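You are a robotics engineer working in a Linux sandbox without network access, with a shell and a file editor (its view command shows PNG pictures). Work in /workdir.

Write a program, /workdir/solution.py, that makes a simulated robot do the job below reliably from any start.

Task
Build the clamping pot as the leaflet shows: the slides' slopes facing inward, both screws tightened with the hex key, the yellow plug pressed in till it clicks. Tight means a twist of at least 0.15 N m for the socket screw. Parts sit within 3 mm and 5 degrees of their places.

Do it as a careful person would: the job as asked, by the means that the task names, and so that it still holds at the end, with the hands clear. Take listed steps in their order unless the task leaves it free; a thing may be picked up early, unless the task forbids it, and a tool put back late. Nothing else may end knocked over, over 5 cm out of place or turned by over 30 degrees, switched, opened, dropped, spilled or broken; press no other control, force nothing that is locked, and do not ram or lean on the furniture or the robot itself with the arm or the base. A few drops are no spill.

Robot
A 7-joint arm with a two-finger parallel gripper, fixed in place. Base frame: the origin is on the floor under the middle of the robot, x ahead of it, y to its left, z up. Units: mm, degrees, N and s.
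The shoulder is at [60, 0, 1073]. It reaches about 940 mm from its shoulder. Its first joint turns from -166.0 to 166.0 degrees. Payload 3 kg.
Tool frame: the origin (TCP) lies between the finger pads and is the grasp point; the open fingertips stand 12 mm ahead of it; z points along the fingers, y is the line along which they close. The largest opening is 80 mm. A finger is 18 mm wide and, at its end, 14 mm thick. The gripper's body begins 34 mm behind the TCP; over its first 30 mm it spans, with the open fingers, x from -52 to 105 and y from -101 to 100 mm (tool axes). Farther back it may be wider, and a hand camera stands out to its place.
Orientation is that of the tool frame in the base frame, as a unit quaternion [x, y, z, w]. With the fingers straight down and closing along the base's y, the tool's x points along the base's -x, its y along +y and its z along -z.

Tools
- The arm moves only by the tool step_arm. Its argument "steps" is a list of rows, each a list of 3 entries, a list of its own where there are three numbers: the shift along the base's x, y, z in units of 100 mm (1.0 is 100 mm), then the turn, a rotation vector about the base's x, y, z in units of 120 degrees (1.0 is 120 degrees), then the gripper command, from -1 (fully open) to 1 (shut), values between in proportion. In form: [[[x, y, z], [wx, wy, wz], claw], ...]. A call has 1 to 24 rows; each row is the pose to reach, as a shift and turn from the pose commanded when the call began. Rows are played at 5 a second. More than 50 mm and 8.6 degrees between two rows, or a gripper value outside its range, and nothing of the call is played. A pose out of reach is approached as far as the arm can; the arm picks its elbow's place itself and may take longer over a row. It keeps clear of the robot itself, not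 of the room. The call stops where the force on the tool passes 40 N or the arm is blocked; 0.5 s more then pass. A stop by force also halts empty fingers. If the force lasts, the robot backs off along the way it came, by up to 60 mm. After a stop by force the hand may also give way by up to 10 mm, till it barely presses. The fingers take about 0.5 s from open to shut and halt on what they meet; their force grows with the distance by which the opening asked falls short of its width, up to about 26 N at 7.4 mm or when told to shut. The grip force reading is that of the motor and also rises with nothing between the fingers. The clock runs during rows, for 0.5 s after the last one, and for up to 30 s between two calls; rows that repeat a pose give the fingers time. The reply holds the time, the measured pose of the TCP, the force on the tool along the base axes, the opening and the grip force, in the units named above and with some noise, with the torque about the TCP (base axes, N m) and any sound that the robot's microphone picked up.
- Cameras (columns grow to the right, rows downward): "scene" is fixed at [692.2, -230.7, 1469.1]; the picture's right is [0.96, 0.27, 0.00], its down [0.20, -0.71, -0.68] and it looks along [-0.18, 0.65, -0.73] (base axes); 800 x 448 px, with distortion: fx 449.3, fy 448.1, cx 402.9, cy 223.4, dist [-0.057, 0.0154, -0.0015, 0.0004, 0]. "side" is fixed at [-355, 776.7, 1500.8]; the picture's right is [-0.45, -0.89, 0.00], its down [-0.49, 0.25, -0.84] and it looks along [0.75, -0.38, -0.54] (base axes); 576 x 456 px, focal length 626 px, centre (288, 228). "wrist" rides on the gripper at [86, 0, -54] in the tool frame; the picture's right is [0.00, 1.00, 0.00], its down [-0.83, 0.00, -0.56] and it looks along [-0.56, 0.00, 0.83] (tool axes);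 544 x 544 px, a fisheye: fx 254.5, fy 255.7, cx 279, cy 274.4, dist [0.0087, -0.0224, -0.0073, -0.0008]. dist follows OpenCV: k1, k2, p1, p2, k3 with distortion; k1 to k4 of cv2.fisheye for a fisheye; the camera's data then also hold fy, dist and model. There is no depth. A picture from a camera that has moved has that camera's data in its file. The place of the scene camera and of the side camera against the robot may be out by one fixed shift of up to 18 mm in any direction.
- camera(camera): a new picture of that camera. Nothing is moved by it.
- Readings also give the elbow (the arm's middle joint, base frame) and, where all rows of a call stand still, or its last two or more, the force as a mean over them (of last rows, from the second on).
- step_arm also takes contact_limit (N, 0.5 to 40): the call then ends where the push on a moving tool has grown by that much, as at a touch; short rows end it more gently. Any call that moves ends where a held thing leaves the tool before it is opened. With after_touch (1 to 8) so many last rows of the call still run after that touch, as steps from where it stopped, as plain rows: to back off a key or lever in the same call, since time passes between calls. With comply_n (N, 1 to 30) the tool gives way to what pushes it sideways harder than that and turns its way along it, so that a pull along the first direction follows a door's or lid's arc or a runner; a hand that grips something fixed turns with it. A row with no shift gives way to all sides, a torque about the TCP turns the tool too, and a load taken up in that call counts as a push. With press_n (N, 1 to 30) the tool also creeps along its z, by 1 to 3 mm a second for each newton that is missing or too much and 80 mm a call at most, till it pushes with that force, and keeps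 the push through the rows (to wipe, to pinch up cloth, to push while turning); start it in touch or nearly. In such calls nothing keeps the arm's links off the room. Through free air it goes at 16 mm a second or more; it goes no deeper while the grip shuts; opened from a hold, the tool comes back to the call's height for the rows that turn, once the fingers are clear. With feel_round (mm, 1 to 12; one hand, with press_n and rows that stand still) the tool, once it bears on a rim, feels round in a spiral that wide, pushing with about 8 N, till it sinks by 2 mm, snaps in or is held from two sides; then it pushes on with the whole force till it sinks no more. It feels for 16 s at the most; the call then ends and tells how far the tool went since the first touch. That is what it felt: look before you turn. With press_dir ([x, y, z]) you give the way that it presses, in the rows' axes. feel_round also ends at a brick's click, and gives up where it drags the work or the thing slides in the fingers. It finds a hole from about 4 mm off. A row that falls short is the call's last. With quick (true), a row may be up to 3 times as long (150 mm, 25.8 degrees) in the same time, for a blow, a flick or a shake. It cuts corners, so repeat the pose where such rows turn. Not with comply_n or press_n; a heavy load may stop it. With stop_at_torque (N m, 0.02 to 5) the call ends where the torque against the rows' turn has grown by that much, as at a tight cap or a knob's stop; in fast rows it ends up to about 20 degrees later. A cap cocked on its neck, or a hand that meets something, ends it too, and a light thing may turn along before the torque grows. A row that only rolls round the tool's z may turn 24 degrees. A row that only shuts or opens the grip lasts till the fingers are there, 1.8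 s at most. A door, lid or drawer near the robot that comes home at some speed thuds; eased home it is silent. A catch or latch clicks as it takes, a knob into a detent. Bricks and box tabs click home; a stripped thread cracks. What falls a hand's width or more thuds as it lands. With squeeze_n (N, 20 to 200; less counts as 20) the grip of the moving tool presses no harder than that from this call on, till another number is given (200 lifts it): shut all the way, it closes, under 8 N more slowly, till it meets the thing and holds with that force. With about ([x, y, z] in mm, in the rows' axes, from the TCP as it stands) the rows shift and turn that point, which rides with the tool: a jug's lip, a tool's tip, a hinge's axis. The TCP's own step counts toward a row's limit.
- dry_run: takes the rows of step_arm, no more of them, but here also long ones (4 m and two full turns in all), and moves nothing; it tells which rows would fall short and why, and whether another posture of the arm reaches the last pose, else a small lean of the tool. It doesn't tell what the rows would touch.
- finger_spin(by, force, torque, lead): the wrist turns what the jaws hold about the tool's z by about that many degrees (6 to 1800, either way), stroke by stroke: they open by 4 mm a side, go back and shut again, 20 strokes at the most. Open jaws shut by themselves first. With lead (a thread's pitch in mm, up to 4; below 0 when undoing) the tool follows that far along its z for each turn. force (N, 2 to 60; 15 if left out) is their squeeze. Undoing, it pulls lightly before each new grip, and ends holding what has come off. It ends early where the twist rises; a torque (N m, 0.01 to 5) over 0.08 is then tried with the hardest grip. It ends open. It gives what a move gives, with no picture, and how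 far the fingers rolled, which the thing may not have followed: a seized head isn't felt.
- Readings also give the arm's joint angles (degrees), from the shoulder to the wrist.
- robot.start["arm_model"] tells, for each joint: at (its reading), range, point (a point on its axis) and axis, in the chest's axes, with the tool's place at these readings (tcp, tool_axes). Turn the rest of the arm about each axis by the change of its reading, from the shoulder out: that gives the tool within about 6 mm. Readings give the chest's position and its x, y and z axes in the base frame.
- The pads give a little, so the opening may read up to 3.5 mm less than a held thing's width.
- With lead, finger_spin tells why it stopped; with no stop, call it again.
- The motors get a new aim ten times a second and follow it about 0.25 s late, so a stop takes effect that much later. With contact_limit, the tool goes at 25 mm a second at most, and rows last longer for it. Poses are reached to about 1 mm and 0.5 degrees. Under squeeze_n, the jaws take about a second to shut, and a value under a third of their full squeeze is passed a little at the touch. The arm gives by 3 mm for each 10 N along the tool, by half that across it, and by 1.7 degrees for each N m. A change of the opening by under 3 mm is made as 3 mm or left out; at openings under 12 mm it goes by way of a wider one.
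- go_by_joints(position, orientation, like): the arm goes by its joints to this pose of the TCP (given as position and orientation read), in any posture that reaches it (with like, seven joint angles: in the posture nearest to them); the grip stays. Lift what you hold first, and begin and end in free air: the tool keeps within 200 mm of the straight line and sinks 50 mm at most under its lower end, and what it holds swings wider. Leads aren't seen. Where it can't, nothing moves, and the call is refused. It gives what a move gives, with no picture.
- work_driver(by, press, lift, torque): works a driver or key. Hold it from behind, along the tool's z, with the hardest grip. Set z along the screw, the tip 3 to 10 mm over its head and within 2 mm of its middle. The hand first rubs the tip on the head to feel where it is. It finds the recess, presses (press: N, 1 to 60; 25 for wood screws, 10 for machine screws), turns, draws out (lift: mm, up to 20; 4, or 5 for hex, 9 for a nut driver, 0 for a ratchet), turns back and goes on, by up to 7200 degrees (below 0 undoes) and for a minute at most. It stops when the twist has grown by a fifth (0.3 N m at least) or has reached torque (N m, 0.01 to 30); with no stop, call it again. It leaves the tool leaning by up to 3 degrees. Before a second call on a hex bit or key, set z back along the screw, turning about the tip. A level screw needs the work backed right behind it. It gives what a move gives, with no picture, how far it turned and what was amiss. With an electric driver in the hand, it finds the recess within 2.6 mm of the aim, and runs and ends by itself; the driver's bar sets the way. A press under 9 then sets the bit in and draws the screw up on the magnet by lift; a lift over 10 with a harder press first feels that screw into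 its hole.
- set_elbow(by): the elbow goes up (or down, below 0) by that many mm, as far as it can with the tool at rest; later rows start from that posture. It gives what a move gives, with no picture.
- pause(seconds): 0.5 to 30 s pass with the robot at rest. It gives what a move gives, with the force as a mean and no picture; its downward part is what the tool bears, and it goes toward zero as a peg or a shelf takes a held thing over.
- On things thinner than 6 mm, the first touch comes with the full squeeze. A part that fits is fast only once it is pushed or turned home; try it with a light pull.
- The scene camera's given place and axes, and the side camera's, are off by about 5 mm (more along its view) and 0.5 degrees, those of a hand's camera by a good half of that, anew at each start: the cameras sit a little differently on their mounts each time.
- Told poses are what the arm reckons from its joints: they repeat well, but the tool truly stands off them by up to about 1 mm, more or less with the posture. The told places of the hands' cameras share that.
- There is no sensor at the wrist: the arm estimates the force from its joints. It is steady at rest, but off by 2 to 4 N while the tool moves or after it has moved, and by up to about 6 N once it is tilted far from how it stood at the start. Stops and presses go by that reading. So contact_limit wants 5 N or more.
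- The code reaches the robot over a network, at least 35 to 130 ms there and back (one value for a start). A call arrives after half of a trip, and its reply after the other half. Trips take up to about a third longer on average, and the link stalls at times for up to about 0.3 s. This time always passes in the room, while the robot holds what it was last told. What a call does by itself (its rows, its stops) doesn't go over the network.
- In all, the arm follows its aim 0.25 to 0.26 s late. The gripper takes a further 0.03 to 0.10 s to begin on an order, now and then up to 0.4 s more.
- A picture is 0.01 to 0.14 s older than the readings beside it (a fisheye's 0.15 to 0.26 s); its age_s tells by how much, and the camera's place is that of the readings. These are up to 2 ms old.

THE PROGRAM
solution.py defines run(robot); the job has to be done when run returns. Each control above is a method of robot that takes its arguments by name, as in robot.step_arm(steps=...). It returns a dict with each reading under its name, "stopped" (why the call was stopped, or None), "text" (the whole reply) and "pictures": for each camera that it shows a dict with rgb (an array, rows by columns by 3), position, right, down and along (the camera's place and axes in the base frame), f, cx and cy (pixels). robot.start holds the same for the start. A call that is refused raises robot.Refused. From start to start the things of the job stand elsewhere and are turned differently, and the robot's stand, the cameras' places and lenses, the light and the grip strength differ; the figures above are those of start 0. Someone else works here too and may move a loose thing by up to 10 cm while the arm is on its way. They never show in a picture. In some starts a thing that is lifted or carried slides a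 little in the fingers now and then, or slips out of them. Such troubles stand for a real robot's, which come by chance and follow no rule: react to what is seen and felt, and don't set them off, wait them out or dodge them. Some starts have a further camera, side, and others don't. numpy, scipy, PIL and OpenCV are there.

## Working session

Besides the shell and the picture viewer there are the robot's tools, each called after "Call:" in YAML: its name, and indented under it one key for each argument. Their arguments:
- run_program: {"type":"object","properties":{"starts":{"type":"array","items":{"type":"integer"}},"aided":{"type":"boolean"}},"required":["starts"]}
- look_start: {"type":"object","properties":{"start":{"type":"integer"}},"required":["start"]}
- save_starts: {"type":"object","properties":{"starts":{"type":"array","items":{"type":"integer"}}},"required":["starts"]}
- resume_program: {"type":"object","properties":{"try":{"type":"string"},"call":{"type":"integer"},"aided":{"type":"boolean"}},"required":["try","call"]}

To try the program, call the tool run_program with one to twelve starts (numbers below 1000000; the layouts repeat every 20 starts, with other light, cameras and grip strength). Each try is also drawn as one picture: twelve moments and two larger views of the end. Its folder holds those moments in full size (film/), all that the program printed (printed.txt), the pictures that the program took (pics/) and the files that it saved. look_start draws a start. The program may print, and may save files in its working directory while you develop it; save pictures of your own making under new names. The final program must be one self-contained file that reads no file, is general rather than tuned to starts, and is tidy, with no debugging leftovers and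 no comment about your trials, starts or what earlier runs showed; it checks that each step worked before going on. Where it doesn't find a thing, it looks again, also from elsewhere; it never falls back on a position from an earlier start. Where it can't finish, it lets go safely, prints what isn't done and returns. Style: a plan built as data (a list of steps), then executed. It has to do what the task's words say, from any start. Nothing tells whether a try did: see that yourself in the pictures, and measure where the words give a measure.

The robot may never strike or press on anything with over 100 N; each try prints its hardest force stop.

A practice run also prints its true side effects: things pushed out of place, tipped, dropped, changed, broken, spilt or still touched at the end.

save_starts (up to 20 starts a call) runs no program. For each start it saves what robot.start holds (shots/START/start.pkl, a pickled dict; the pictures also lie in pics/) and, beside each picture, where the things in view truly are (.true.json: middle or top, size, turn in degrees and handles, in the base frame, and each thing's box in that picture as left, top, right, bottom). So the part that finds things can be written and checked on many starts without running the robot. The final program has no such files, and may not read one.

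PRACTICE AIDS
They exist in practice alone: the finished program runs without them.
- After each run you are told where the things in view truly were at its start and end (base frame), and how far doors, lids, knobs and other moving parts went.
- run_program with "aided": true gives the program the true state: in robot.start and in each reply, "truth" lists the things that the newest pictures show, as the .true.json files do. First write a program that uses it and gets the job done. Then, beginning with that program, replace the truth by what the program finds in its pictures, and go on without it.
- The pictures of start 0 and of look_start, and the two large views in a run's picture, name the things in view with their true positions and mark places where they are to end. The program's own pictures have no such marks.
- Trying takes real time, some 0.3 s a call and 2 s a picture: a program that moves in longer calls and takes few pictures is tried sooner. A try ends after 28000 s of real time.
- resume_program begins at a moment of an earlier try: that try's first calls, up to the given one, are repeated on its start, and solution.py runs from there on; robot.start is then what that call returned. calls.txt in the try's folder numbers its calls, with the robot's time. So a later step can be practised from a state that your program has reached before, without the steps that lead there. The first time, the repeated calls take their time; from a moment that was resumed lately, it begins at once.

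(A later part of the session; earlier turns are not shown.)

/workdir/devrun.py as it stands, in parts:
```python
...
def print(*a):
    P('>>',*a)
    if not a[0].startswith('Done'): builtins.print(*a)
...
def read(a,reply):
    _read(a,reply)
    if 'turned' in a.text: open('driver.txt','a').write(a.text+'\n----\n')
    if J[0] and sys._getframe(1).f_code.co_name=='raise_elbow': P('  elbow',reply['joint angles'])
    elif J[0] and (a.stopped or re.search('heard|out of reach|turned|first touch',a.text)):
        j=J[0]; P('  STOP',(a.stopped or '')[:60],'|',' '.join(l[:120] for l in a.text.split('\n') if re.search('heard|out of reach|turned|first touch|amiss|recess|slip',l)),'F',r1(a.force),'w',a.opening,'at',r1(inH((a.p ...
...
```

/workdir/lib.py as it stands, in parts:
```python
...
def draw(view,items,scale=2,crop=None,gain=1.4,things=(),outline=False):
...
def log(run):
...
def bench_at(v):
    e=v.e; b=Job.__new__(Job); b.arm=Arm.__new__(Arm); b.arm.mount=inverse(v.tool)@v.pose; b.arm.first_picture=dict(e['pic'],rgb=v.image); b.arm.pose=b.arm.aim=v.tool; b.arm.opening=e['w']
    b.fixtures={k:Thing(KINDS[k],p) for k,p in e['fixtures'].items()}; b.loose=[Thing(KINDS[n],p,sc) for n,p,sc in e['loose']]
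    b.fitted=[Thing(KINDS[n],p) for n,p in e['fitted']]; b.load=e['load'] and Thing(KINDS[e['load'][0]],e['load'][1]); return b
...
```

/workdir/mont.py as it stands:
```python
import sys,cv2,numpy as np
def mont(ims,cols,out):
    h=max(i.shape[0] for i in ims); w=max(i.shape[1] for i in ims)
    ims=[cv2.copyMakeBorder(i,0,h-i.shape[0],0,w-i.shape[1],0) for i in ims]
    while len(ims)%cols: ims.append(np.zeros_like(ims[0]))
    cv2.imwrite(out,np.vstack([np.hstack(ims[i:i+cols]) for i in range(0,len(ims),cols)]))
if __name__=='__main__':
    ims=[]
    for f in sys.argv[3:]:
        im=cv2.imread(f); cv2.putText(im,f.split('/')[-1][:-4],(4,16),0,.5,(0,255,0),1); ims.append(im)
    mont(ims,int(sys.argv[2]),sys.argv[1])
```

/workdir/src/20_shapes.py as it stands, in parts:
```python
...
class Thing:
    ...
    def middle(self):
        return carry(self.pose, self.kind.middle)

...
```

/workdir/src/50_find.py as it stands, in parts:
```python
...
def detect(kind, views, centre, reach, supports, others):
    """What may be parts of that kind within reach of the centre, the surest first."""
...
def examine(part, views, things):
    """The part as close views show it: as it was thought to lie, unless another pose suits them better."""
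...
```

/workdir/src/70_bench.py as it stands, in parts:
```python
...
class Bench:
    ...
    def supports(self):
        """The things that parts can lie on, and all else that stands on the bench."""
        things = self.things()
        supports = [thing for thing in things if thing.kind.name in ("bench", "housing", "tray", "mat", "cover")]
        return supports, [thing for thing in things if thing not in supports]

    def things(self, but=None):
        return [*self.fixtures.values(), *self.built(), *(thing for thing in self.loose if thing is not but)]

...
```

Call:
run_program:
  starts: [76,77,78,79,80,81,82,83,84,85,86,87]
  aided: true

```text
start 76: the program ran to its end; ended at 1611 s after 688 calls; force stops 0; side effects: none; picture: runs/022_start76/film.png
truly, at the start (base frame, mm): pot housing middle [597.0, 448.0, 762.0], turned 57.0 degrees; bronze slide middle [384.0, 580.0, 760.0], turned -80.0 degrees; die spring middle [427.0, 515.0, 760.0], turned 43.0 degrees; bronze slide middle [423.0, 592.0, 760.0], turned -46.0 degrees; die spring middle [463.0, 550.0, 760.0], turned 43.0 degrees; bronze slide middle [460.0, 626.0, 760.0], turned -46.0 degrees; die spring middle [500.0, 584.0, 760.0], turned 43.0 degrees; bronze slide middle [479.0, 691.0, 760.0], turned 68.0 degrees; die spring middle [536.0, 619.0, 760.0], turned 43.0 degrees; centre bush middle [667.0, 285.0, 779.0], turned -45.0 degrees; pot cover middle [762.0, 317.0, 780.0], turned -45.0 degrees; dowel pin middle [620.0, 301.0, 755.0], turned -90.0 degrees; dowel pin middle [553.0, 223.0, 755.0], turned 54.0 degrees; socket screw middle [629.0, 257.0, 763.0], turned -45.0 degrees; socket screw middle [658.0, 229.0, 763.0], turned -45.0 degrees; chip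 plug middle [676.0, 96.0, 754.0], turned 33.0 degrees
truly, at the end (base frame, mm): pot housing middle [597.0, 448.0, 762.0], turned 57.0 degrees; bronze slide middle [575.0, 463.0, 785.0], turned 146.0 degrees; die spring middle [622.0, 488.0, 785.0], turned -34.0 degrees; bronze slide middle [618.0, 434.0, 785.0], turned -33.0 degrees; die spring middle [570.0, 408.0, 785.0], turned -34.0 degrees; bronze slide middle [582.0, 426.0, 785.0], turned -124.0 degrees; die spring middle [557.0, 474.0, 785.0], turned 56.0 degrees; bronze slide middle [611.0, 470.0, 785.0], turned 56.0 degrees; die spring middle [636.0, 423.0, 785.0], turned -123.0 degrees; centre bush middle [597.0, 448.0, 787.0], turned -33.0 degrees; pot cover middle [597.0, 448.0, 800.0], turned 57.0 degrees; dowel pin middle [587.0, 493.0, 787.0], turned -133.0 degrees; dowel pin middle [606.0, 403.0, 787.0], turned 140.0 degrees; socket screw middle [552.0, 439.0, 794.0], turned 139.0 degrees; socket screw middle [642.0, 458.0, 794.0], turned -132.0 degrees; chip plug middle [597.0, 448.0, 818.0], turned -3.0 degrees
Mishap: the camera lost sight of the slide.
Mishap: stopped in row 4: the held thing left the tool; the commanded pose is now the measured one.

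start 77: the program ran to its end; ended at 1585 s after 645 calls; force stops 1, the hardest at 42 N; side effects: none; picture: runs/022_start77/film.png
truly, at the start (base frame, mm): pot housing middle [567.0, 418.0, 762.0], turned -57.0 degrees; bronze slide middle [465.0, 634.0, 760.0], turned 154.0 degrees; die spring middle [416.0, 489.0, 760.0], turned 45.0 degrees; bronze slide middle [369.0, 525.0, 760.0], turned 107.0 degrees; die spring middle [451.0, 525.0, 760.0], turned 45.0 degrees; bronze slide middle [446.0, 601.0, 760.0], turned -45.0 degrees; die spring middle [487.0, 560.0, 760.0], turned 45.0 degrees; bronze slide middle [373.0, 610.0, 751.0], turned -47.0 degrees; die spring middle [522.0, 595.0, 760.0], turned 45.0 degrees; centre bush middle [667.0, 285.0, 779.0], turned -45.0 degrees; pot cover middle [762.0, 317.0, 780.0], turned -45.0 degrees; dowel pin middle [603.0, 165.0, 755.0], turned -57.0 degrees; dowel pin middle [634.0, 140.0, 755.0], turned -127.0 degrees; socket screw middle [629.0, 257.0, 763.0], turned -45.0 degrees; socket screw middle [730.0, 154.0, 745.0], turned -17.0 degrees; chip plug middle [670.0, 154.0, 766.0], turned -45.0 degrees
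truly, at the end (base frame, mm): pot housing middle [566.0, 418.0, 762.0], turned -57.0 degrees; bronze slide middle [589.0, 432.0, 785.0], turned 33.0 degrees; die spring middle [592.0, 378.0, 785.0], turned 33.0 degrees; bronze slide middle [552.0, 440.0, 785.0], turned 123.0 degrees; die spring middle [527.0, 392.0, 785.0], turned -58.0 degrees; bronze slide middle [545.0, 404.0, 785.0], turned -147.0 degrees; die spring middle [607.0, 443.0, 785.0], turned -57.0 degrees; bronze slide middle [580.0, 397.0, 785.0], turned -57.0 degrees; die spring middle [541.0, 458.0, 785.0], turned 33.0 degrees; centre bush middle [566.0, 418.0, 787.0], turned -57.0 degrees; pot cover middle [566.0, 418.0, 800.0], turned -57.0 degrees; dowel pin middle [522.0, 428.0, 787.0], turned -117.0 degrees; dowel pin middle [611.0, 408.0, 787.0], turned -4.0 degrees; socket screw middle [576.0, 463.0, 794.0], turned -166.0 degrees; socket screw middle [557.0, 373.0, 794.0], turned 130.0 degrees; chip plug middle [566.0, 418.0, 819.0], turned -30.0 degrees
Mishap: stopped in row 1: the force on the tool passed its limit at 42 N (the readings are from after the stop); the commanded pose is now the measured one.

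start 78: the program ran to its end; ended at 1766 s after 918 calls; force stops 0; side effects: none; picture: runs/022_start78/film.png
truly, at the start (base frame, mm): pot housing middle [559.0, 486.0, 762.0], turned 148.0 degrees; bronze slide middle [336.0, 555.0, 760.0], turned 135.0 degrees; die spring middle [384.0, 552.0, 760.0], turned 56.0 degrees; bronze slide middle [360.0, 613.0, 760.0], turned -89.0 degrees; die spring middle [412.0, 594.0, 760.0], turned 56.0 degrees; bronze slide middle [392.0, 668.0, 760.0], turned -34.0 degrees; die spring middle [440.0, 635.0, 760.0], turned 56.0 degrees; bronze slide middle [443.0, 705.0, 760.0], turned -101.0 degrees; die spring middle [468.0, 677.0, 760.0], turned 56.0 degrees; centre bush middle [631.0, 320.0, 779.0], turned -45.0 degrees; pot cover middle [727.0, 352.0, 780.0], turned -45.0 degrees; dowel pin middle [552.0, 299.0, 755.0], turned 131.0 degrees; dowel pin middle [586.0, 342.0, 755.0], turned -110.0 degrees; socket screw middle [651.0, 399.0, 745.0], turned -26.0 degrees; socket screw middle [803.0, 285.0, 745.0], turned -53.0 degrees; chip plug middle [571.0, 181.0, 749.0], turned -145.0 degrees
truly, at the end (base frame, mm): pot housing middle [559.0, 486.0, 762.0], turned 148.0 degrees; bronze slide middle [573.0, 508.0, 785.0], turned 58.0 degrees; die spring middle [599.0, 460.0, 785.0], turned 58.0 degrees; bronze slide middle [545.0, 463.0, 785.0], turned -123.0 degrees; die spring middle [519.0, 511.0, 785.0], turned 57.0 degrees; bronze slide middle [537.0, 500.0, 785.0], turned 147.0 degrees; die spring middle [585.0, 526.0, 785.0], turned -32.0 degrees; bronze slide middle [581.0, 472.0, 785.0], turned -32.0 degrees; die spring middle [533.0, 446.0, 786.0], turned -32.0 degrees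; centre bush middle [559.0, 486.0, 787.0], turned -32.0 degrees; pot cover middle [560.0, 486.0, 800.0], turned -32.0 degrees; dowel pin middle [604.0, 496.0, 788.0], turned 11.0 degrees; dowel pin middle [514.0, 476.0, 788.0], turned -53.0 degrees; socket screw middle [651.0, 399.0, 745.0], turned -26.0 degrees; socket screw middle [549.0, 531.0, 800.0], turned 117.0 degrees; chip plug middle [571.0, 181.0, 749.0], turned -145.0 degrees
Mishap: no screw could be taken.
Mishap: no screw could be taken.
Mishap: no screw could be taken.
Mishap: no screw could be taken.
Mishap: no screw could be taken.
Mishap: no screw could be taken.
Mishap: no screw could be taken.
Stopped: something is missing or out of reach. Not done: find the parts; put the screws into their holes; tighten both screws with the hex key; put the plug into the cover; press the plug in till it clicks; leave the key as it stood.

start 79: the program ran to its end; ended at 1542 s after 662 calls; force stops 0; side effects: none; picture: runs/022_start79/film.png
truly, at the start (base frame, mm): pot housing middle [485.0, 411.0, 762.0], turned -49.0 degrees; bronze slide middle [308.0, 599.0, 748.0], turned -142.0 degrees; die spring middle [348.0, 482.0, 760.0], turned 46.0 degrees; bronze slide middle [344.0, 546.0, 760.0], turned -127.0 degrees; die spring middle [383.0, 518.0, 760.0], turned 46.0 degrees; bronze slide middle [333.0, 619.0, 748.0], turned 77.0 degrees; die spring middle [418.0, 554.0, 760.0], turned 46.0 degrees; bronze slide middle [402.0, 688.0, 748.0], turned -33.0 degrees; die spring middle [452.0, 590.0, 760.0], turned 46.0 degrees; centre bush middle [596.0, 285.0, 779.0], turned -45.0 degrees; pot cover middle [692.0, 317.0, 780.0], turned -45.0 degrees; dowel pin middle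 [575.0, 329.0, 755.0], turned -80.0 degrees; dowel pin middle [544.0, 295.0, 755.0], turned -44.0 degrees; socket screw middle [559.0, 257.0, 763.0], turned -45.0 degrees; socket screw middle [761.0, 249.0, 745.0], turned -157.0 degrees; chip plug middle [600.0, 154.0, 766.0], turned -45.0 degrees
truly, at the end (base frame, mm): pot housing middle [485.0, 411.0, 762.0], turned -49.0 degrees; bronze slide middle [467.0, 430.0, 785.0], turned 131.0 degrees; die spring middle [516.0, 376.0, 785.0], turned -139.0 degrees; bronze slide middle [502.0, 392.0, 785.0], turned -49.0 degrees; die spring middle [453.0, 446.0, 785.0], turned -139.0 degrees; bronze slide middle [505.0, 428.0, 785.0], turned 41.0 degrees; die spring middle [450.0, 379.0, 785.0], turned 131.0 degrees; bronze slide middle [466.0, 394.0, 785.0], turned -139.0 degrees; die spring middle [521.0, 442.0, 785.0], turned -49.0 degrees; centre bush middle [485.0, 411.0, 787.0], turned -49.0 degrees; pot cover middle [485.0, 411.0, 800.0], turned -49.0 degrees; dowel pin middle [531.0, 408.0, 787.0], turned 143.0 degrees; dowel pin middle [439.0, 414.0, 787.0], turned -2.0 degrees; socket screw middle [482.0, 365.0, 794.0], turned -165.0 degrees; chip plug middle [485.0, 411.0, 818.0], turned -15.0 degrees; orange hex key middle [637.0, 191.0, 800.0], turned 45.0 degrees
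Mishap: the slide is not in its seat.

start 80: the program ran to its end; ended at 1387 s after 568 calls; force stops 0; side effects: none; picture: runs/022_start80/film.png
truly, at the start (base frame, mm): pot housing middle [621.0, 444.0, 762.0], turned -44.0 degrees; bronze slide middle [428.0, 595.0, 760.0], turned -149.0 degrees; die spring middle [387.0, 491.0, 760.0], turned 28.0 degrees; bronze slide middle [385.0, 585.0, 760.0], turned -141.0 degrees; die spring middle [431.0, 515.0, 760.0], turned 28.0 degrees; bronze slide middle [456.0, 621.0, 760.0], turned -96.0 degrees; die spring middle [475.0, 539.0, 760.0], turned 28.0 degrees; bronze slide middle [518.0, 617.0, 760.0], turned 63.0 degrees; die spring middle [519.0, 563.0, 760.0], turned 28.0 degrees; centre bush middle [667.0, 285.0, 779.0], turned -45.0 degrees; pot cover middle [762.0, 317.0, 780.0], turned -45.0 degrees; dowel pin middle [623.0, 304.0, 755.0], turned 97.0 degrees; dowel pin middle [626.0, 198.0, 761.0], turned -45.0 degrees; socket screw middle [626.0, 143.0, 745.0], turned 132.0 degrees; socket screw middle [658.0, 229.0, 763.0], turned -45.0 degrees; chip plug middle [669.0, 85.0, 749.0], turned -130.0 degrees
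truly, at the end (base frame, mm): pot housing middle [621.0, 444.0, 762.0], turned -44.0 degrees; bronze slide middle [639.0, 426.0, 785.0], turned -44.0 degrees; die spring middle [587.0, 477.0, 785.0], turned 46.0 degrees; bronze slide middle [602.0, 463.0, 785.0], turned 136.0 degrees; die spring middle [653.0, 478.0, 785.0], turned -44.0 degrees; bronze slide middle [603.0, 425.0, 785.0], turned -134.0 degrees; die spring middle [654.0, 411.0, 785.0], turned 46.0 degrees; bronze slide middle [639.0, 463.0, 785.0], turned 46.0 degrees; die spring middle [588.0, 410.0, 785.0], turned -44.0 degrees; centre bush middle [621.0, 444.0, 787.0], turned -45.0 degrees; pot cover middle [621.0, 445.0, 800.0], turned -44.0 degrees; dowel pin middle [575.0, 444.0, 787.0], turned 146.0 degrees; dowel pin middle [667.0, 445.0, 787.0], turned -10.0 degrees; socket screw middle [620.0, 490.0, 794.0], turned 12.0 degrees; socket screw middle [622.0, 398.0, 794.0], turned -80.0 degrees; chip plug middle [621.0, 445.0, 818.0], turned -114.0 degrees

start 81: the program ran to its end; ended at 1711 s after 933 calls; force stops 0; side effects: none; picture: runs/022_start81/film.png
truly, at the start (base frame, mm): pot housing middle [569.0, 396.0, 762.0], turned -44.0 degrees; bronze slide middle [399.0, 607.0, 760.0], turned -44.0 degrees; die spring middle [394.0, 462.0, 760.0], turned 47.0 degrees; bronze slide middle [340.0, 571.0, 748.0], turned 41.0 degrees; die spring middle [428.0, 499.0, 760.0], turned 47.0 degrees; bronze slide middle [419.0, 575.0, 760.0], turned -43.0 degrees; die spring middle [462.0, 536.0, 760.0], turned 47.0 degrees; bronze slide middle [510.0, 509.0, 748.0], turned 61.0 degrees; die spring middle [495.0, 572.0, 760.0], turned 47.0 degrees;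 centre bush middle [631.0, 249.0, 779.0], turned -45.0 degrees; pot cover middle [727.0, 281.0, 780.0], turned -45.0 degrees; dowel pin middle [651.0, 329.0, 755.0], turned 143.0 degrees; dowel pin middle [590.0, 56.0, 755.0], turned 175.0 degrees; socket screw middle [522.0, 197.0, 745.0], turned 51.0 degrees; socket screw middle [798.0, 227.0, 745.0], turned -73.0 degrees; chip plug middle [635.0, 119.0, 766.0], turned -45.0 degrees
truly, at the end (base frame, mm): pot housing middle [569.0, 396.0, 762.0], turned -44.0 degrees; bronze slide middle [587.0, 378.0, 785.0], turned -44.0 degrees; die spring middle [602.0, 362.0, 785.0], turned 46.0 degrees; bronze slide middle [587.0, 414.0, 785.0], turned 46.0 degrees; die spring middle [602.0, 429.0, 785.0], turned -44.0 degrees; bronze slide middle [551.0, 377.0, 785.0], turned -134.0 degrees; die spring middle [535.0, 429.0, 785.0], turned 46.0 degrees; bronze slide middle [550.0, 414.0, 785.0], turned 136.0 degrees; die spring middle [536.0, 361.0, 785.0], turned -44.0 degrees; centre bush middle [569.0, 396.0, 787.0], turned -44.0 degrees; pot cover middle [569.0, 396.0, 800.0], turned -44.0 degrees; dowel pin middle [523.0, 395.0, 787.0], turned 115.0 degrees; socket screw middle [568.0, 442.0, 800.0], turned 107.0 degrees; socket screw middle [570.0, 350.0, 800.0], turned -103.0 degrees; chip plug middle [635.0, 119.0, 766.0], turned -45.0 degrees; orange hex key middle [622.0, 273.0, 769.0], turned 18.0 degrees
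Mishap: stopped in row 8: the held thing left the tool; the commanded pose is now the measured one.
Mishap: no key could be taken.
Mishap: no key could be taken.
Mishap: no key could be taken.
Mishap: no key could be taken.
Mishap: no key could be taken.
Mishap: no key could be taken.
Stopped: something is missing or out of reach. Not done: find the parts; tighten both screws with the hex key; put the plug into the cover; press the plug in till it clicks; leave the key as it stood.

start 82: the program ran to its end; ended at 1624 s after 685 calls; force stops 0; side effects: none; picture: runs/022_start82/film.png
truly, at the start (base frame, mm): pot housing middle [548.0, 380.0, 762.0], turned 130.0 degrees; bronze slide middle [401.0, 556.0, 760.0], turned -43.0 degrees; die spring middle [396.0, 460.0, 760.0], turned 52.0 degrees; bronze slide middle [363.0, 490.0, 760.0], turned -72.0 degrees; die spring middle [427.0, 500.0, 760.0], turned 52.0 degrees; bronze slide middle [337.0, 533.0, 760.0], turned -142.0 degrees; die spring middle [457.0, 539.0, 760.0], turned 52.0 degrees; bronze slide middle [463.0, 658.0, 748.0], turned -34.0 degrees; die spring middle [488.0, 579.0, 760.0], turned 52.0 degrees; centre bush middle [630.0, 259.0, 779.0], turned -44.0 degrees; pot cover middle [725.0, 292.0, 780.0], turned -44.0 degrees; dowel pin middle [562.0, 199.0, 761.0], turned -44.0 degrees; dowel pin middle [549.0, 235.0, 755.0], turned -127.0 degrees; socket screw middle [593.0, 231.0, 763.0], turned -44.0 degrees; socket screw middle [621.0, 203.0, 763.0], turned -44.0 degrees; chip plug middle [635.0, 128.0, 766.0], turned -44.0 degrees
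truly, at the end (base frame, mm): pot housing middle [548.0, 380.0, 762.0], turned 130.0 degrees; bronze slide middle [531.0, 400.0, 785.0], turned 130.0 degrees; die spring middle [578.0, 344.0, 785.0], turned 40.0 degrees; bronze slide middle [528.0, 363.0, 785.0], turned -140.0 degrees; die spring middle [518.0, 416.0, 785.0], turned 40.0 degrees; bronze slide middle [565.0, 361.0, 785.0], turned -50.0 degrees; die spring middle [584.0, 410.0, 785.0], turned -50.0 degrees; bronze slide middle [568.0, 396.0, 785.0], turned 40.0 degrees; die spring middle [511.0, 349.0, 785.0], turned -50.0 degrees; centre bush middle [548.0, 380.0, 787.0], turned 40.0 degrees; pot cover middle [548.0, 380.0, 800.0], turned -50.0 degrees; dowel pin middle [594.0, 376.0, 787.0], turned -81.0 degrees; dowel pin middle [502.0, 384.0, 787.0], turned -127.0 degrees; socket screw middle [552.0, 426.0, 794.0], turned -84.0 degrees; socket screw middle [544.0, 334.0, 794.0], turned -75.0 degrees; chip plug middle [548.0, 380.0, 819.0], turned -22.0 degrees
Mishap: the slide slipped out.

start 83: the program ran to its end; ended at 1582 s after 690 calls; force stops 0; side effects: none; picture: runs/022_start83/film.png
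truly, at the start (base frame, mm): pot housing middle [528.0, 511.0, 762.0], turned -45.0 degrees; bronze slide middle [319.0, 694.0, 748.0], turned 129.0 degrees; die spring middle [356.0, 558.0, 760.0], turned 45.0 degrees; bronze slide middle [343.0, 615.0, 760.0], turned -171.0 degrees; die spring middle [392.0, 594.0, 760.0], turned 45.0 degrees; bronze slide middle [384.0, 648.0, 760.0], turned 141.0 degrees; die spring middle [427.0, 629.0, 760.0], turned 45.0 degrees; bronze slide middle [388.0, 762.0, 746.0], turned 84.0 degrees; die spring middle [462.0, 665.0, 760.0], turned 45.0 degrees; centre bush middle [596.0, 356.0, 779.0], turned -45.0 degrees; pot cover middle [692.0, 387.0, 780.0], turned -45.0 degrees; dowel pin middle [540.0, 227.0, 755.0], turned 171.0 degrees; dowel pin middle [581.0, 403.0, 755.0], turned -8.0 degrees; socket screw middle [591.0, 137.0, 745.0], turned -161.0 degrees; socket screw middle [718.0, 282.0, 745.0], turned -20.0 degrees; chip plug middle [600.0, 225.0, 766.0], turned -45.0 degrees
truly, at the end (base frame, mm): pot housing middle [528.0, 511.0, 762.0], turned -45.0 degrees; bronze slide middle [509.0, 529.0, 785.0], turned 135.0 degrees; die spring middle [494.0, 545.0, 785.0], turned 45.0 degrees; bronze slide middle [509.0, 492.0, 785.0], turned -135.0 degrees; die spring middle [561.0, 545.0, 785.0], turned -45.0 degrees; bronze slide middle [546.0, 530.0, 785.0], turned 45.0 degrees; die spring middle [561.0, 478.0, 786.0], turned -135.0 degrees; bronze slide middle [546.0, 492.0, 785.0], turned -45.0 degrees; die spring middle [494.0, 477.0, 785.0], turned -45.0 degrees; centre bush middle [527.0, 511.0, 787.0], turned -35.0 degrees; pot cover middle [527.0, 511.0, 800.0], turned -45.0 degrees; dowel pin middle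 [482.0, 511.0, 787.0], turned 127.0 degrees; socket screw middle [528.0, 465.0, 794.0], turned 150.0 degrees; socket screw middle [528.0, 557.0, 794.0], turned 155.0 degrees; chip plug middle [527.0, 511.0, 819.0], turned -15.0 degrees; orange hex key middle [638.0, 263.0, 799.0], turned -134.0 degrees

start 84: the program ran to its end; ended at 1595 s after 632 calls; force stops 0; side effects: none; picture: runs/022_start84/film.png
truly, at the start (base frame, mm): pot housing middle [518.0, 492.0, 762.0], turned 67.0 degrees; bronze slide middle [355.0, 627.0, 760.0], turned -45.0 degrees; die spring middle [385.0, 599.0, 760.0], turned 45.0 degrees; bronze slide middle [324.0, 658.0, 760.0], turned 120.0 degrees; die spring middle [421.0, 635.0, 760.0], turned 45.0 degrees; bronze slide middle [415.0, 754.0, 760.0], turned -45.0 degrees; die spring middle [456.0, 670.0, 760.0], turned 45.0 degrees; bronze slide middle [464.0, 627.0, 760.0], turned 159.0 degrees; die spring middle [491.0, 706.0, 760.0], turned 45.0 degrees; centre bush middle [632.0, 391.0, 779.0], turned -45.0 degrees; pot cover middle [727.0, 423.0, 780.0], turned -45.0 degrees; dowel pin middle [687.0, 552.0, 755.0], turned -45.0 degrees; dowel pin middle [534.0, 312.0, 755.0], turned 94.0 degrees; socket screw middle [594.0, 363.0, 763.0], turned -45.0 degrees; socket screw middle [622.0, 335.0, 763.0], turned -45.0 degrees; chip plug middle [635.0, 260.0, 766.0], turned -45.0 degrees
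truly, at the end (base frame, mm): pot housing middle [518.0, 492.0, 762.0], turned 67.0 degrees; bronze slide middle [508.0, 468.0, 785.0], turned -114.0 degrees; die spring middle [537.0, 536.0, 786.0], turned 157.0 degrees; bronze slide middle [528.0, 516.0, 785.0], turned 67.0 degrees; die spring middle [561.0, 474.0, 785.0], turned 67.0 degrees; bronze slide middle [542.0, 482.0, 785.0], turned -23.0 degrees; die spring middle [474.0, 511.0, 785.0], turned 67.0 degrees; bronze slide middle [494.0, 503.0, 785.0], turned 156.0 degrees; die spring middle [499.0, 449.0, 785.0], turned -24.0 degrees; centre bush middle [518.0, 493.0, 787.0], turned -25.0 degrees; pot cover middle [518.0, 493.0, 800.0], turned 67.0 degrees; dowel pin middle [501.0, 535.0, 787.0], turned 11.0 degrees; dowel pin middle [535.0, 450.0, 787.0], turned 164.0 degrees; socket screw middle [561.0, 509.0, 794.0], turned -114.0 degrees; socket screw middle [475.0, 475.0, 794.0], turned -139.0 degrees; chip plug middle [518.0, 493.0, 819.0], turned -12.0 degrees
Mishap: the screw slipped out.

start 85: the program ran to its end; ended at 1433 s after 578 calls; force stops 0; side effects: none; picture: runs/022_start85/film.png
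truly, at the start (base frame, mm): pot housing middle [453.0, 540.0, 762.0], turned -46.0 degrees; bronze slide middle [326.0, 672.0, 760.0], turned 25.0 degrees; die spring middle [274.0, 560.0, 760.0], turned 44.0 degrees; bronze slide middle [216.0, 610.0, 760.0], turned 86.0 degrees; die spring middle [310.0, 595.0, 760.0], turned 44.0 degrees; bronze slide middle [255.0, 669.0, 760.0], turned 46.0 degrees; die spring middle [345.0, 631.0, 760.0], turned 44.0 degrees; bronze slide middle [335.0, 745.0, 760.0], turned 71.0 degrees; die spring middle [381.0, 666.0, 760.0], turned 44.0 degrees; centre bush middle [525.0, 356.0, 779.0], turned -45.0 degrees; pot cover middle [621.0, 387.0, 780.0], turned -45.0 degrees; dowel pin middle [470.0, 235.0, 755.0], turned -100.0 degrees; dowel pin middle [560.0, 455.0, 755.0], turned -145.0 degrees; socket screw middle [406.0, 303.0, 745.0], turned 51.0 degrees; socket screw middle [700.0, 329.0, 745.0], turned 48.0 degrees; chip plug middle [529.0, 225.0, 766.0], turned -45.0 degrees
truly, at the end (base frame, mm): pot housing middle [453.0, 540.0, 762.0], turned -46.0 degrees; bronze slide middle [472.0, 558.0, 785.0], turned 44.0 degrees; die spring middle [487.0, 573.0, 785.0], turned -46.0 degrees; bronze slide middle [434.0, 522.0, 785.0], turned -136.0 degrees; die spring middle [419.0, 507.0, 785.0], turned -46.0 degrees; bronze slide middle [471.0, 521.0, 785.0], turned -46.0 degrees; die spring middle [420.0, 574.0, 785.0], turned 44.0 degrees; bronze slide middle [435.0, 558.0, 785.0], turned 134.0 degrees; die spring middle [486.0, 505.0, 785.0], turned 44.0 degrees; centre bush middle [453.0, 540.0, 787.0], turned -24.0 degrees; pot cover middle [452.0, 540.0, 800.0], turned -46.0 degrees; dowel pin middle [407.0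, 541.0, 787.0], turned -145.0 degrees; dowel pin middle [499.0, 539.0, 787.0], turned 78.0 degrees; socket screw middle [454.0, 586.0, 794.0], turned 13.0 degrees; socket screw middle [452.0, 494.0, 794.0], turned 153.0 degrees; chip plug middle [452.0, 540.0, 818.0], turned -14.0 degrees

start 86: the program ran to its end; ended at 1368 s after 580 calls; force stops 0; side effects: none; picture: runs/022_start86/film.png
truly, at the start (base frame, mm): pot housing middle [496.0, 366.0, 762.0], turned -48.0 degrees; bronze slide middle [289.0, 497.0, 760.0], turned -90.0 degrees; die spring middle [362.0, 439.0, 760.0], turned 52.0 degrees; bronze slide middle [316.0, 473.0, 760.0], turned 66.0 degrees; die spring middle [392.0, 479.0, 760.0], turned 52.0 degrees; bronze slide middle [373.0, 568.0, 760.0], turned 129.0 degrees; die spring middle [423.0, 518.0, 760.0], turned 52.0 degrees; bronze slide middle [431.0, 597.0, 760.0], turned -47.0 degrees; die spring middle [453.0, 558.0, 760.0], turned 52.0 degrees; centre bush middle [596.0, 214.0, 779.0], turned -45.0 degrees; pot cover middle [692.0, 246.0, 780.0], turned -45.0 degrees; dowel pin middle [625.0, 310.0, 755.0], turned 35.0 degrees; dowel pin middle [570.0, 247.0, 755.0], turned 28.0 degrees; socket screw middle [559.0, 187.0, 763.0], turned -45.0 degrees; socket screw middle [727.0, 141.0, 745.0], turned 14.0 degrees; chip plug middle [600.0, 83.0, 766.0], turned -45.0 degrees
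truly, at the end (base frame, mm): pot housing middle [496.0, 366.0, 762.0], turned -48.0 degrees; bronze slide middle [477.0, 348.0, 785.0], turned -138.0 degrees; die spring middle [531.0, 398.0, 785.0], turned -48.0 degrees; bronze slide middle [479.0, 385.0, 785.0], turned 132.0 degrees; die spring middle [465.0, 401.0, 785.0], turned 42.0 degrees; bronze slide middle [515.0, 383.0, 785.0], turned 42.0 degrees; die spring middle [527.0, 330.0, 785.0], turned 42.0 degrees; bronze slide middle [513.0, 346.0, 785.0], turned -48.0 degrees; die spring middle [460.0, 335.0, 785.0], turned 132.0 degrees; centre bush middle [496.0, 366.0, 787.0], turned 42.0 degrees; pot cover middle [496.0, 366.0, 800.0], turned -48.0 degrees; socket screw middle [499.0, 412.0, 794.0], turned -83.0 degrees; socket screw middle [494.0, 320.0, 794.0], turned -179.0 degrees; chip plug middle [496.0, 366.0, 818.0], turned -22.0 degrees; orange hex key middle [638.0, 122.0, 799.0], turned -135.0 degrees; cover board middle [644.0, 198.0, 764.0], turned -45.0 degrees

start 87: the program ran to its end; ended at 1762 s after 749 calls; force stops 1, the hardest at 40 N; side effects: none; picture: runs/022_start87/film.png
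truly, at the start (base frame, mm): pot housing middle [481.0, 526.0, 762.0], turned 70.0 degrees; bronze slide middle [222.0, 622.0, 748.0], turned 143.0 degrees; die spring middle [306.0, 598.0, 760.0], turned 44.0 degrees; bronze slide middle [318.0, 674.0, 760.0], turned -134.0 degrees; die spring middle [341.0, 633.0, 760.0], turned 44.0 degrees; bronze slide middle [276.0, 654.0, 760.0], turned -42.0 degrees; die spring middle [377.0, 668.0, 760.0], turned 44.0 degrees; bronze slide middle [280.0, 744.0, 748.0], turned -113.0 degrees; die spring middle [413.0, 703.0, 760.0], turned 44.0 degrees; centre bush middle [561.0, 391.0, 779.0], turned -45.0 degrees; pot cover middle [656.0, 423.0, 780.0], turned -45.0 degrees; dowel pin middle [457.0, 313.0, 755.0], turned -172.0 degrees; dowel pin middle [529.0, 240.0, 755.0], turned 83.0 degrees; socket screw middle [523.0, 363.0, 763.0], turned -45.0 degrees; socket screw middle [644.0, 274.0, 745.0], turned 63.0 degrees; chip plug middle [564.0, 260.0, 766.0], turned -45.0 degrees
truly, at the end (base frame, mm): pot housing middle [481.0, 526.0, 762.0], turned 70.0 degrees; bronze slide middle [456.0, 535.0, 785.0], turned 160.0 degrees; die spring middle [436.0, 543.0, 785.0], turned 70.0 degrees; bronze slide middle [472.0, 501.0, 785.0], turned -110.0 degrees; die spring middle [497.0, 571.0, 785.0], turned -19.0 degrees; bronze slide middle [506.0, 517.0, 785.0], turned -19.0 degrees; die spring middle [526.0, 510.0, 785.0], turned 71.0 degrees; bronze slide middle [490.0, 550.0, 785.0], turned 70.0 degrees; die spring middle [464.0, 481.0, 785.0], turned -20.0 degrees; centre bush middle [481.0, 526.0, 787.0], turned 55.0 degrees; pot cover middle [481.0, 526.0, 800.0], turned 70.0 degrees; dowel pin middle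 [500.0, 484.0, 787.0], turned -101.0 degrees; dowel pin middle [462.0, 568.0, 788.0], turned 104.0 degrees; socket screw middle [523.0, 546.0, 794.0], turned 160.0 degrees; socket screw middle [439.0, 507.0, 794.0], turned 87.0 degrees; chip plug middle [481.0, 526.0, 818.0], turned -19.0 degrees
Mishap: no slide could be taken.
Mishap: stopped in row 13: the held thing left the tool; the commanded pose is now the measured one.
```

```bash
cd /workdir; grep -n -A14 "Done: put the cover" runs/022_start78/dev.txt | cut -c1-220; echo; grep -n -B6 -A10 "left the tool" runs/022_start81/dev.txt | cut -c1-220 | head -40; echo; grep -B6 -A6 "passed its limit" runs/022_start77/dev.txt runs/022_start87/dev.txt -h | cut -c1-200; tail -qn1 runs/022_*/dev.txt
```

```text
109:[698 c390 #119] >> Done: put the cover on the pins.
110-[712 c397 #122] confirm screw [803.4, 284.5, 744.9] 0 0.65 [-0.2, 0.0, -0.1] lean 83 [-0.2, 0.5, 0.2]
111-[712 c398 #122] move -2/7 -> -2/0 w 8 18.4 cost 12.0 stage ways 1
112-[735 c402 #123]    close_on screw 0.42 [-0.2, -0.4, -0.1] [0.0, -0.0, 2.0] False
113-[741 c404 #123] took w 4.8 4.8 [0.0, 0.0, 0.1]
114-[751 c408 #123] let go at [13.2, 131.2, -39.8] F [0.0, 0.3, 1.4] w 4.8
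115-[764 c417 #126] confirm screw [478.9, 365.0, 745.1] 0 0.84 [-1.5, -1.8, -0.3] lean 83 [-0.4, -0.2, 0.2]
116-[764 c418 #126] move -33/-0 -> 50/0 w 13 25.0 cost 9.2  ways 1
117-[773 c421 #127]    close_on screw 0.83 [0.2, 0.0, -0.0] [0.0, -0.0, 1.0] False
118-[780 c423 #127] took w 11.7 11.7 [-0.3, 0.0, 0.2]
119-[784 c425 #127]   elbow [25.2, 27.3, 15.0, 129.3, 83.0, 17.8, -129.9]
120-[789 c427 #127]   held screw true-believed(tool) [-1.3, -0.2, -0.5] tilt 1 0 w 11.7
121-[789 c427 #128]    see 0.80 [0.4, -0.3, 0.8, -0.0, -0.1, -0.0]
122-[794 c429 #128] let go at [31.9, -32.9, 3.7] F [1.6, -0.4, 1.6] w 11.7
123-[809 c438 #131]    fit_part screw 0.64 [-0.5, -0.4, 1.1] [-1.0, 2.0, 3.0] ('true', [0.5, -0.4, 0.8], 0)

152-[994 c534 #154] >> Done: put the screws into their holes.
153-[1000 c537 #155]   elbow [27.4, 27.2, -9.3, 107.6, -14.4, 47.9, 104.5]
154-[1005 c541 #157] confirm key [673.2, 155.6, 836.1] 0 0.68 [-0.5, 0.5, 0.7] lean 0 None
155-[1005 c542 #157] move 0/0 -> 0/0 w 18.5 40 cost 0.0  ways 1
156-[1011 c545 #158]    close_on key 0.62 [0.6, 0.0, 0.0] [-0.0, -0.0, 0.0] False
157-[1020 c548 #158] took w 17.3 17.3 [0.5, 0.0, -0.2]
158:[1024 c550 #158]   STOP stopped in row 8: the held thing left the tool; the commande | heard: thud F [-3.0, -0.5, -1.7] w 0.0 at [111.7, -33.0, 83.9]
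159:[1024 c550 #158] >> Mishap: stopped in row 8: the held thing left the tool; the commanded pose is now the measured one.
160-[1025 c551 #158] >> Done: free the hand.
161-[1048 c561 #162]   elbow [51.8, 31.2, 8.4, 101.1, -5.8, 48.2, -176.2]
162-[1088 c588 #175] survey 6 key0:46 plu0:82
163-[1088 c588 #175] >> Done: find the parts.
164-[1102 c594 #178]    examine: other pose 0.56>0.42 [3.6, -10.9, 0.4] lean 89
165-[1102 c594 #178] confirm key [605.7, 317.7, 763.7] 0 0.56 [4.3, -10.8, 0.7] lean 89 None
166-[1102 c594 #178] >> Mishap: no key could be taken.
167-[1108 c595 #178] >> Done: free the hand.
168-[1194 c643 #202]    examine: other pose 0.58>0.41 [3.8, -10.9, 0.1] lean 88
169-[1194 c643 #202] confirm key [607.1, 317.9, 764.0] 0 0.58 [3.3, -10.9, 0.1] lean 88 None

[1247 c521 #154]    see 0.89 [0.2, 0.5, 0.4, 0.0, 0.0, 0.0]
[1303 c523 #154]   STOP  | turned: 291.0 F [-0.2, 1.0, 0.1] w 17.7 at [-33.8, 33.8, 28.5]
[1312 c527 #155]   key swing 0.8
[1312 c527 #155]    see 0.89 [0.3, 0.6, 0.3, 0.1, -0.0, 0.4]
[1370 c529 #155]   STOP the twist has grown | turned: 236.0 F [-0.1, 0.7, 2.2] w 17.7 at [-33.7, 32.7, 20.7]
[1372 c530 #155] >> Done: tighten both screws with the hex key.
[1373 c531 #155]   STOP stopped in row 1: the force on the tool passed its limit at  |  F [0.2, -0.2, 10.9] w 17.4 at [-32.9, 34.5, 27.9]
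[1373 c531 #155] >> Mishap: stopped in row 1: the force on the tool passed its limit at 42 N (the readings are from after the stop); the commanded pose is now the measured one.
[1381 c535 #156]   key swing -0.0
[1385 c537 #157]    see 0.91 [-0.9, -0.2, -0.3, -0.0, 0.0, 0.3]
[1388 c539 #157]   STOP stopped in row 7: the force on the tool changed by as much a |  F [-0.3, -0.7, 1.7] w 17.4 at [-266.7, 5.6, 10.2]
[1395 c540 #157]   STOP stopped in row 4: it sank and bears again, or is held from t | the tool went since the first touch: [-1.4, 1.4, -42.0] F [-0.1, -0.2, 1.0] w 17.4 at [-264.9, 5.2, -32.1]
[1395 c540 #157] let go at [-264.9, 5.2, -32.1] F [-0.1, -0.2, 1.0] w 17.4
[1397 c542 #157] put back
--
[1657 c687 #208] let go at [171.6, 193.0, -37.1] F [-0.4, -1.1, -0.1] w 17.6
[1659 c689 #208] put back
[1659 c689 #208] >> Done: put the key back.
[1674 c698 #212] confirm plug [564.3, 260.8, 765.5] 0 0.94 [-0.2, 0.1, -0.0] lean 1 [-0.1, -1.0, 0.5]
[1674 c699 #212] move -11/-0 -> -10/0 w 38 50.0 cost 1.2  ways 1
[1680 c702 #213]    close_on plug 0.92 [-0.4, -0.0, 0.0] [-0.0, -0.0, -0.0] False
[1686 c704 #213]   STOP stopped in row 1: the force on the tool passed its limit at  |  F [-1.1, -1.9, 3.1] w 36.7 at [224.1, 167.6, -5.5]
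[1686 c704 #213] took w 36.7 36.7 [0.2, 0.0, 0.2]
[1691 c707 #213]   held plug true-believed(tool) [0.7, -1.0, -0.3] tilt 1 0 w 36.7
[1691 c707 #214]    see 0.73 [0.2, -0.4, 0.7, 0.0, -0.1, 0.2]
[1694 c709 #214] let go at [0.4, 0.5, 27.8] F [-1.2, -2.0, -0.9] w 36.7
[1708 c718 #217]    fit_part plug 0.78 [0.0, 0.4, -1.4] [-0.0, -0.0, 3.0] ('true', [0.5, 0.4, -0.5], 0)
[1708 c718 #217] >> Done: put the plug into the cover.
[1611 c688 #217] END cpu 125 wall 1760
[1585 c645 #193] END cpu 114 wall 1741
[1766 c918 #350] END cpu 220 wall 1718
[1542 c662 #185] END cpu 86 wall 1660
[1387 c568 #163] END cpu 77 wall 1627
[1711 c933 #342] END cpu 202 wall 1710
[1624 c685 #201] END cpu 114 wall 1737
[1582 c690 #188] END cpu 103 wall 1752
[1595 c632 #185] END cpu 117 wall 1791
[1433 c578 #167] END cpu 80 wall 1625
[1368 c580 #168] END cpu 95 wall 1591
[1762 c749 #224] END cpu 151 wall 1891
```

View /workdir/runs/022_start81/film.png

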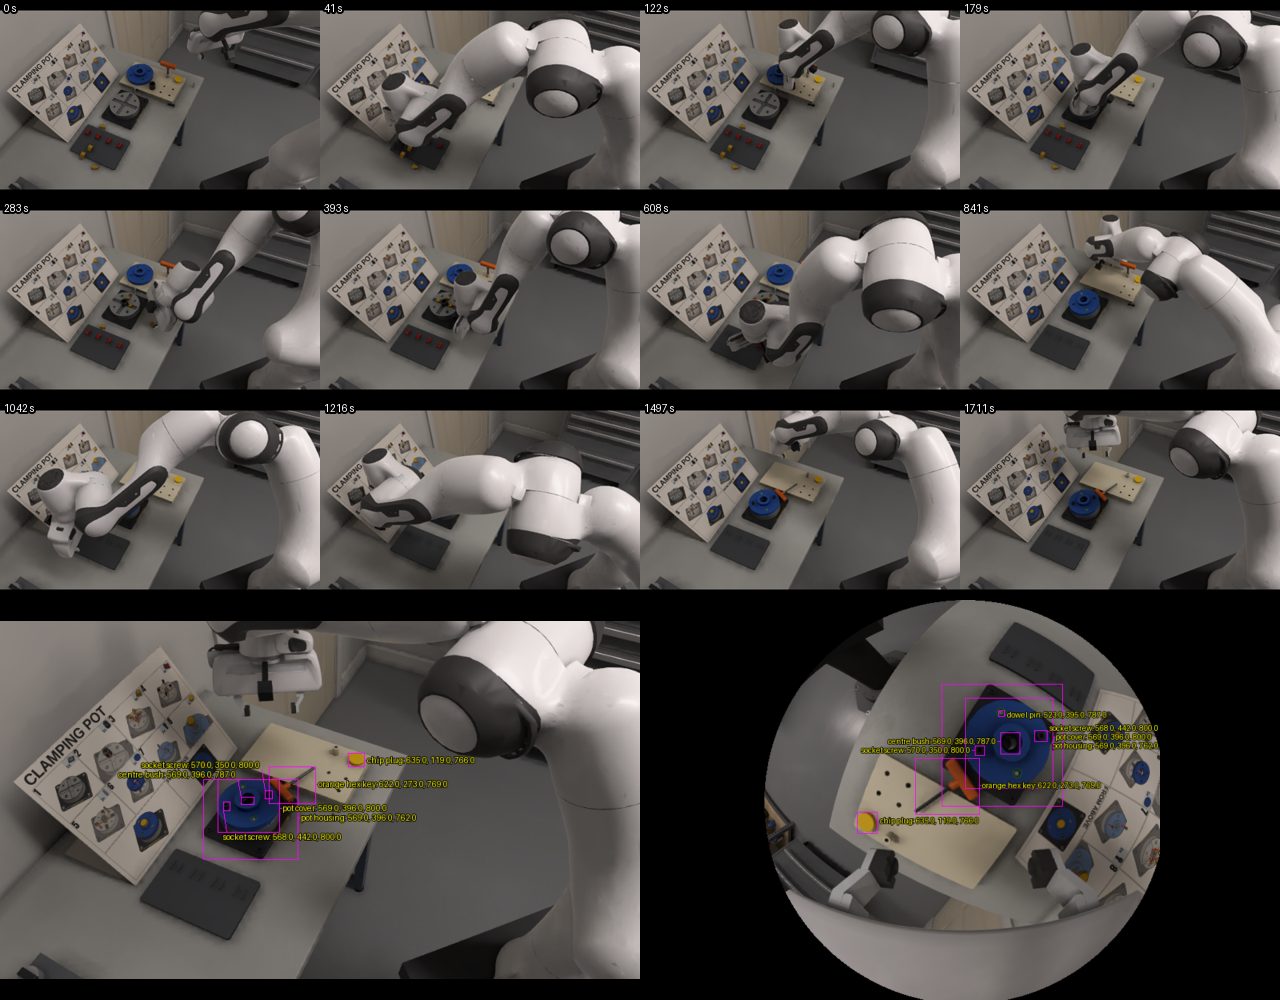

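```bash
cd /workdir && sed -n '528,533p' runs/022_start77/calls.txt | cut -c1-700; tail -n 14 runs/022_start77/driver.txt | cut -c1-400; echo; sed -n '702,706p' runs/022_start87/calls.txt | cut -c1-600; ls runs/022_start77
```

```text
528 1315.3 s step_arm
529 1370.5 s work_driver
530 1372.3 s step_arm
531 1373.1 s step_arm
532 1374.0 s step_arm
533 1379.5 s step_arm
t: 1370.5
position: [557.9, 371.9, 902.6]
orientation: [0.491, 0.871, -0.003, 0.009]
force: [-0.1, 0.7, 2.2]
moment: [-0.04, 0.03, 0.1]
gripper_width: 17.7
gripper_force: 35.8
joint angles: [50.1, 25.2, -13.9, 111.1, 6.7, 44.5, 91.5]
elbow: [207.9, 145.9, 1325.1]
chest position: [-0.0, -0.1, 1073.0]
chest axes: [[1.0, 0.0, 0.0], [0.0, 1.0, 0.0], [0.0, 0.0, 1.0]]
turned: 236.0
stopped: the twist has grown
----

702 1679.8 s camera
703 1684.9 s step_arm
704 1685.7 s step_arm
705 1687.1 s step_arm
706 1691.1 s step_arm
calls.txt
dev.txt
driver.txt
film
film.png
log.pkl
pics
printed.txt
solution.py
```

```bash
cd /workdir && grep -h -n "confirm screw\|Mishap\|survey" runs/022_start78/dev.txt | cut -c1-160 | tail -22 | head -10; cat > /tmp/t78.py <<'EOF'
exec(open('/workdir/lib.py').read())
ims=[]
for run,name,idx in (('022_start78','screw',None),('022_start81','key',None)):
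    V=log(run); c=[i for i,e in enumerate(V.raw) if 'confirm' in e['tag'] and 'choose' in e['tag']][-3:]
    b=bench_at(V[c[-1]]); b2=bench_at(V[c[0]-1]); 
    print(run,c,[(t.kind.name,t.middle.round(),round(t.score,2)) for t in b.loose])
    k=KINDS[name]; views=[V[i] for i in c]
    ctr=np.array([651,399,745.]) if name=='screw' else np.array([607,315,764.])
    f=detect(k,views,ctr,25+k.radius,*b.supports()); p=examine(f[0],views,b.things()); print(p.score,p.middle,p.pose[:3,2],p.pose[:3,0])
    pickle.dump((c[-1],p.pose),open(f'/tmp/{run}.pkl','wb'))
    for v in views: ims.append(cv2.resize(draw(v,[(k.shape,p.pose),(TRAY,b.fixtures['tray'].pose),(HOUSING,b.housing)],scale=3,crop=(p.middle,130 if name=='screw' else 200),gain=1.5),(480,480),interpolation=cv2.INTER_AREA))
cv2.imwrite('/tmp/a.png',np.vstack([np.hstack(ims[:3]),np.hstack(ims[3:])]))
EOF
python3 /tmp/t78.py
```

```text
139:[1119 c584 #196] survey 6 key0:69 plu0:82
141:[1119 c584 #196] >> Mishap: no screw could be taken.
143:[1234 c648 #226] confirm screw [578.2, 557.5, 756.0] 0 0.21 [12.8, -9.7, 1.0] lean 82 [-42.0, -16.8, 43.0]
144:[1242 c652 #228] confirm screw [650.7, 398.8, 744.8] 0 0.18 [0.1, 0.4, -0.4] lean 84 [0.3, -0.1, 0.6]
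145:[1263 c660 #231] confirm screw [603.9, 539.5, 756.2] 0 0.12 [-26.5, 26.0, 50.7] lean 82 [-28.4, -34.5, -7.0]
146:[1263 c660 #231] survey 6 key0:73 plu0:82
148:[1263 c660 #231] >> Mishap: no screw could be taken.
151:[1386 c723 #261] confirm screw [577.9, 392.3, 757.1] 0 0.51 [2.7, -1.6, -7.2] lean 102 [70.4, 8.3, -4.9]
152:[1386 c723 #261] survey 6 key0:75 plu0:84 scr0:51
154:[1390 c727 #263] confirm screw [580.6, 390.7, 749.9] 0 0.16 [-0.3, -2.1, -0.0] lean 102 [70.7, 10.5, -4.9]
022_start78 [300, 301, 302] [('key', array([673., 227., 836.]), np.float64(0.72)), ('plug', array([572., 181., 749.]), np.float64(0.84))]
0.6118277652763269 [651.25 398.91 745.08] [-0.78 -0.61  0.13] [-0.1  -0.08 -0.99]
022_start81 [339, 340, 341] [('plug', array([635., 118., 766.]), np.float64(0.77))]
0.28920414465625666 [608.92 306.62 763.53] [-0.32  0.94  0.09] [0.95 0.32 0.  ]
```

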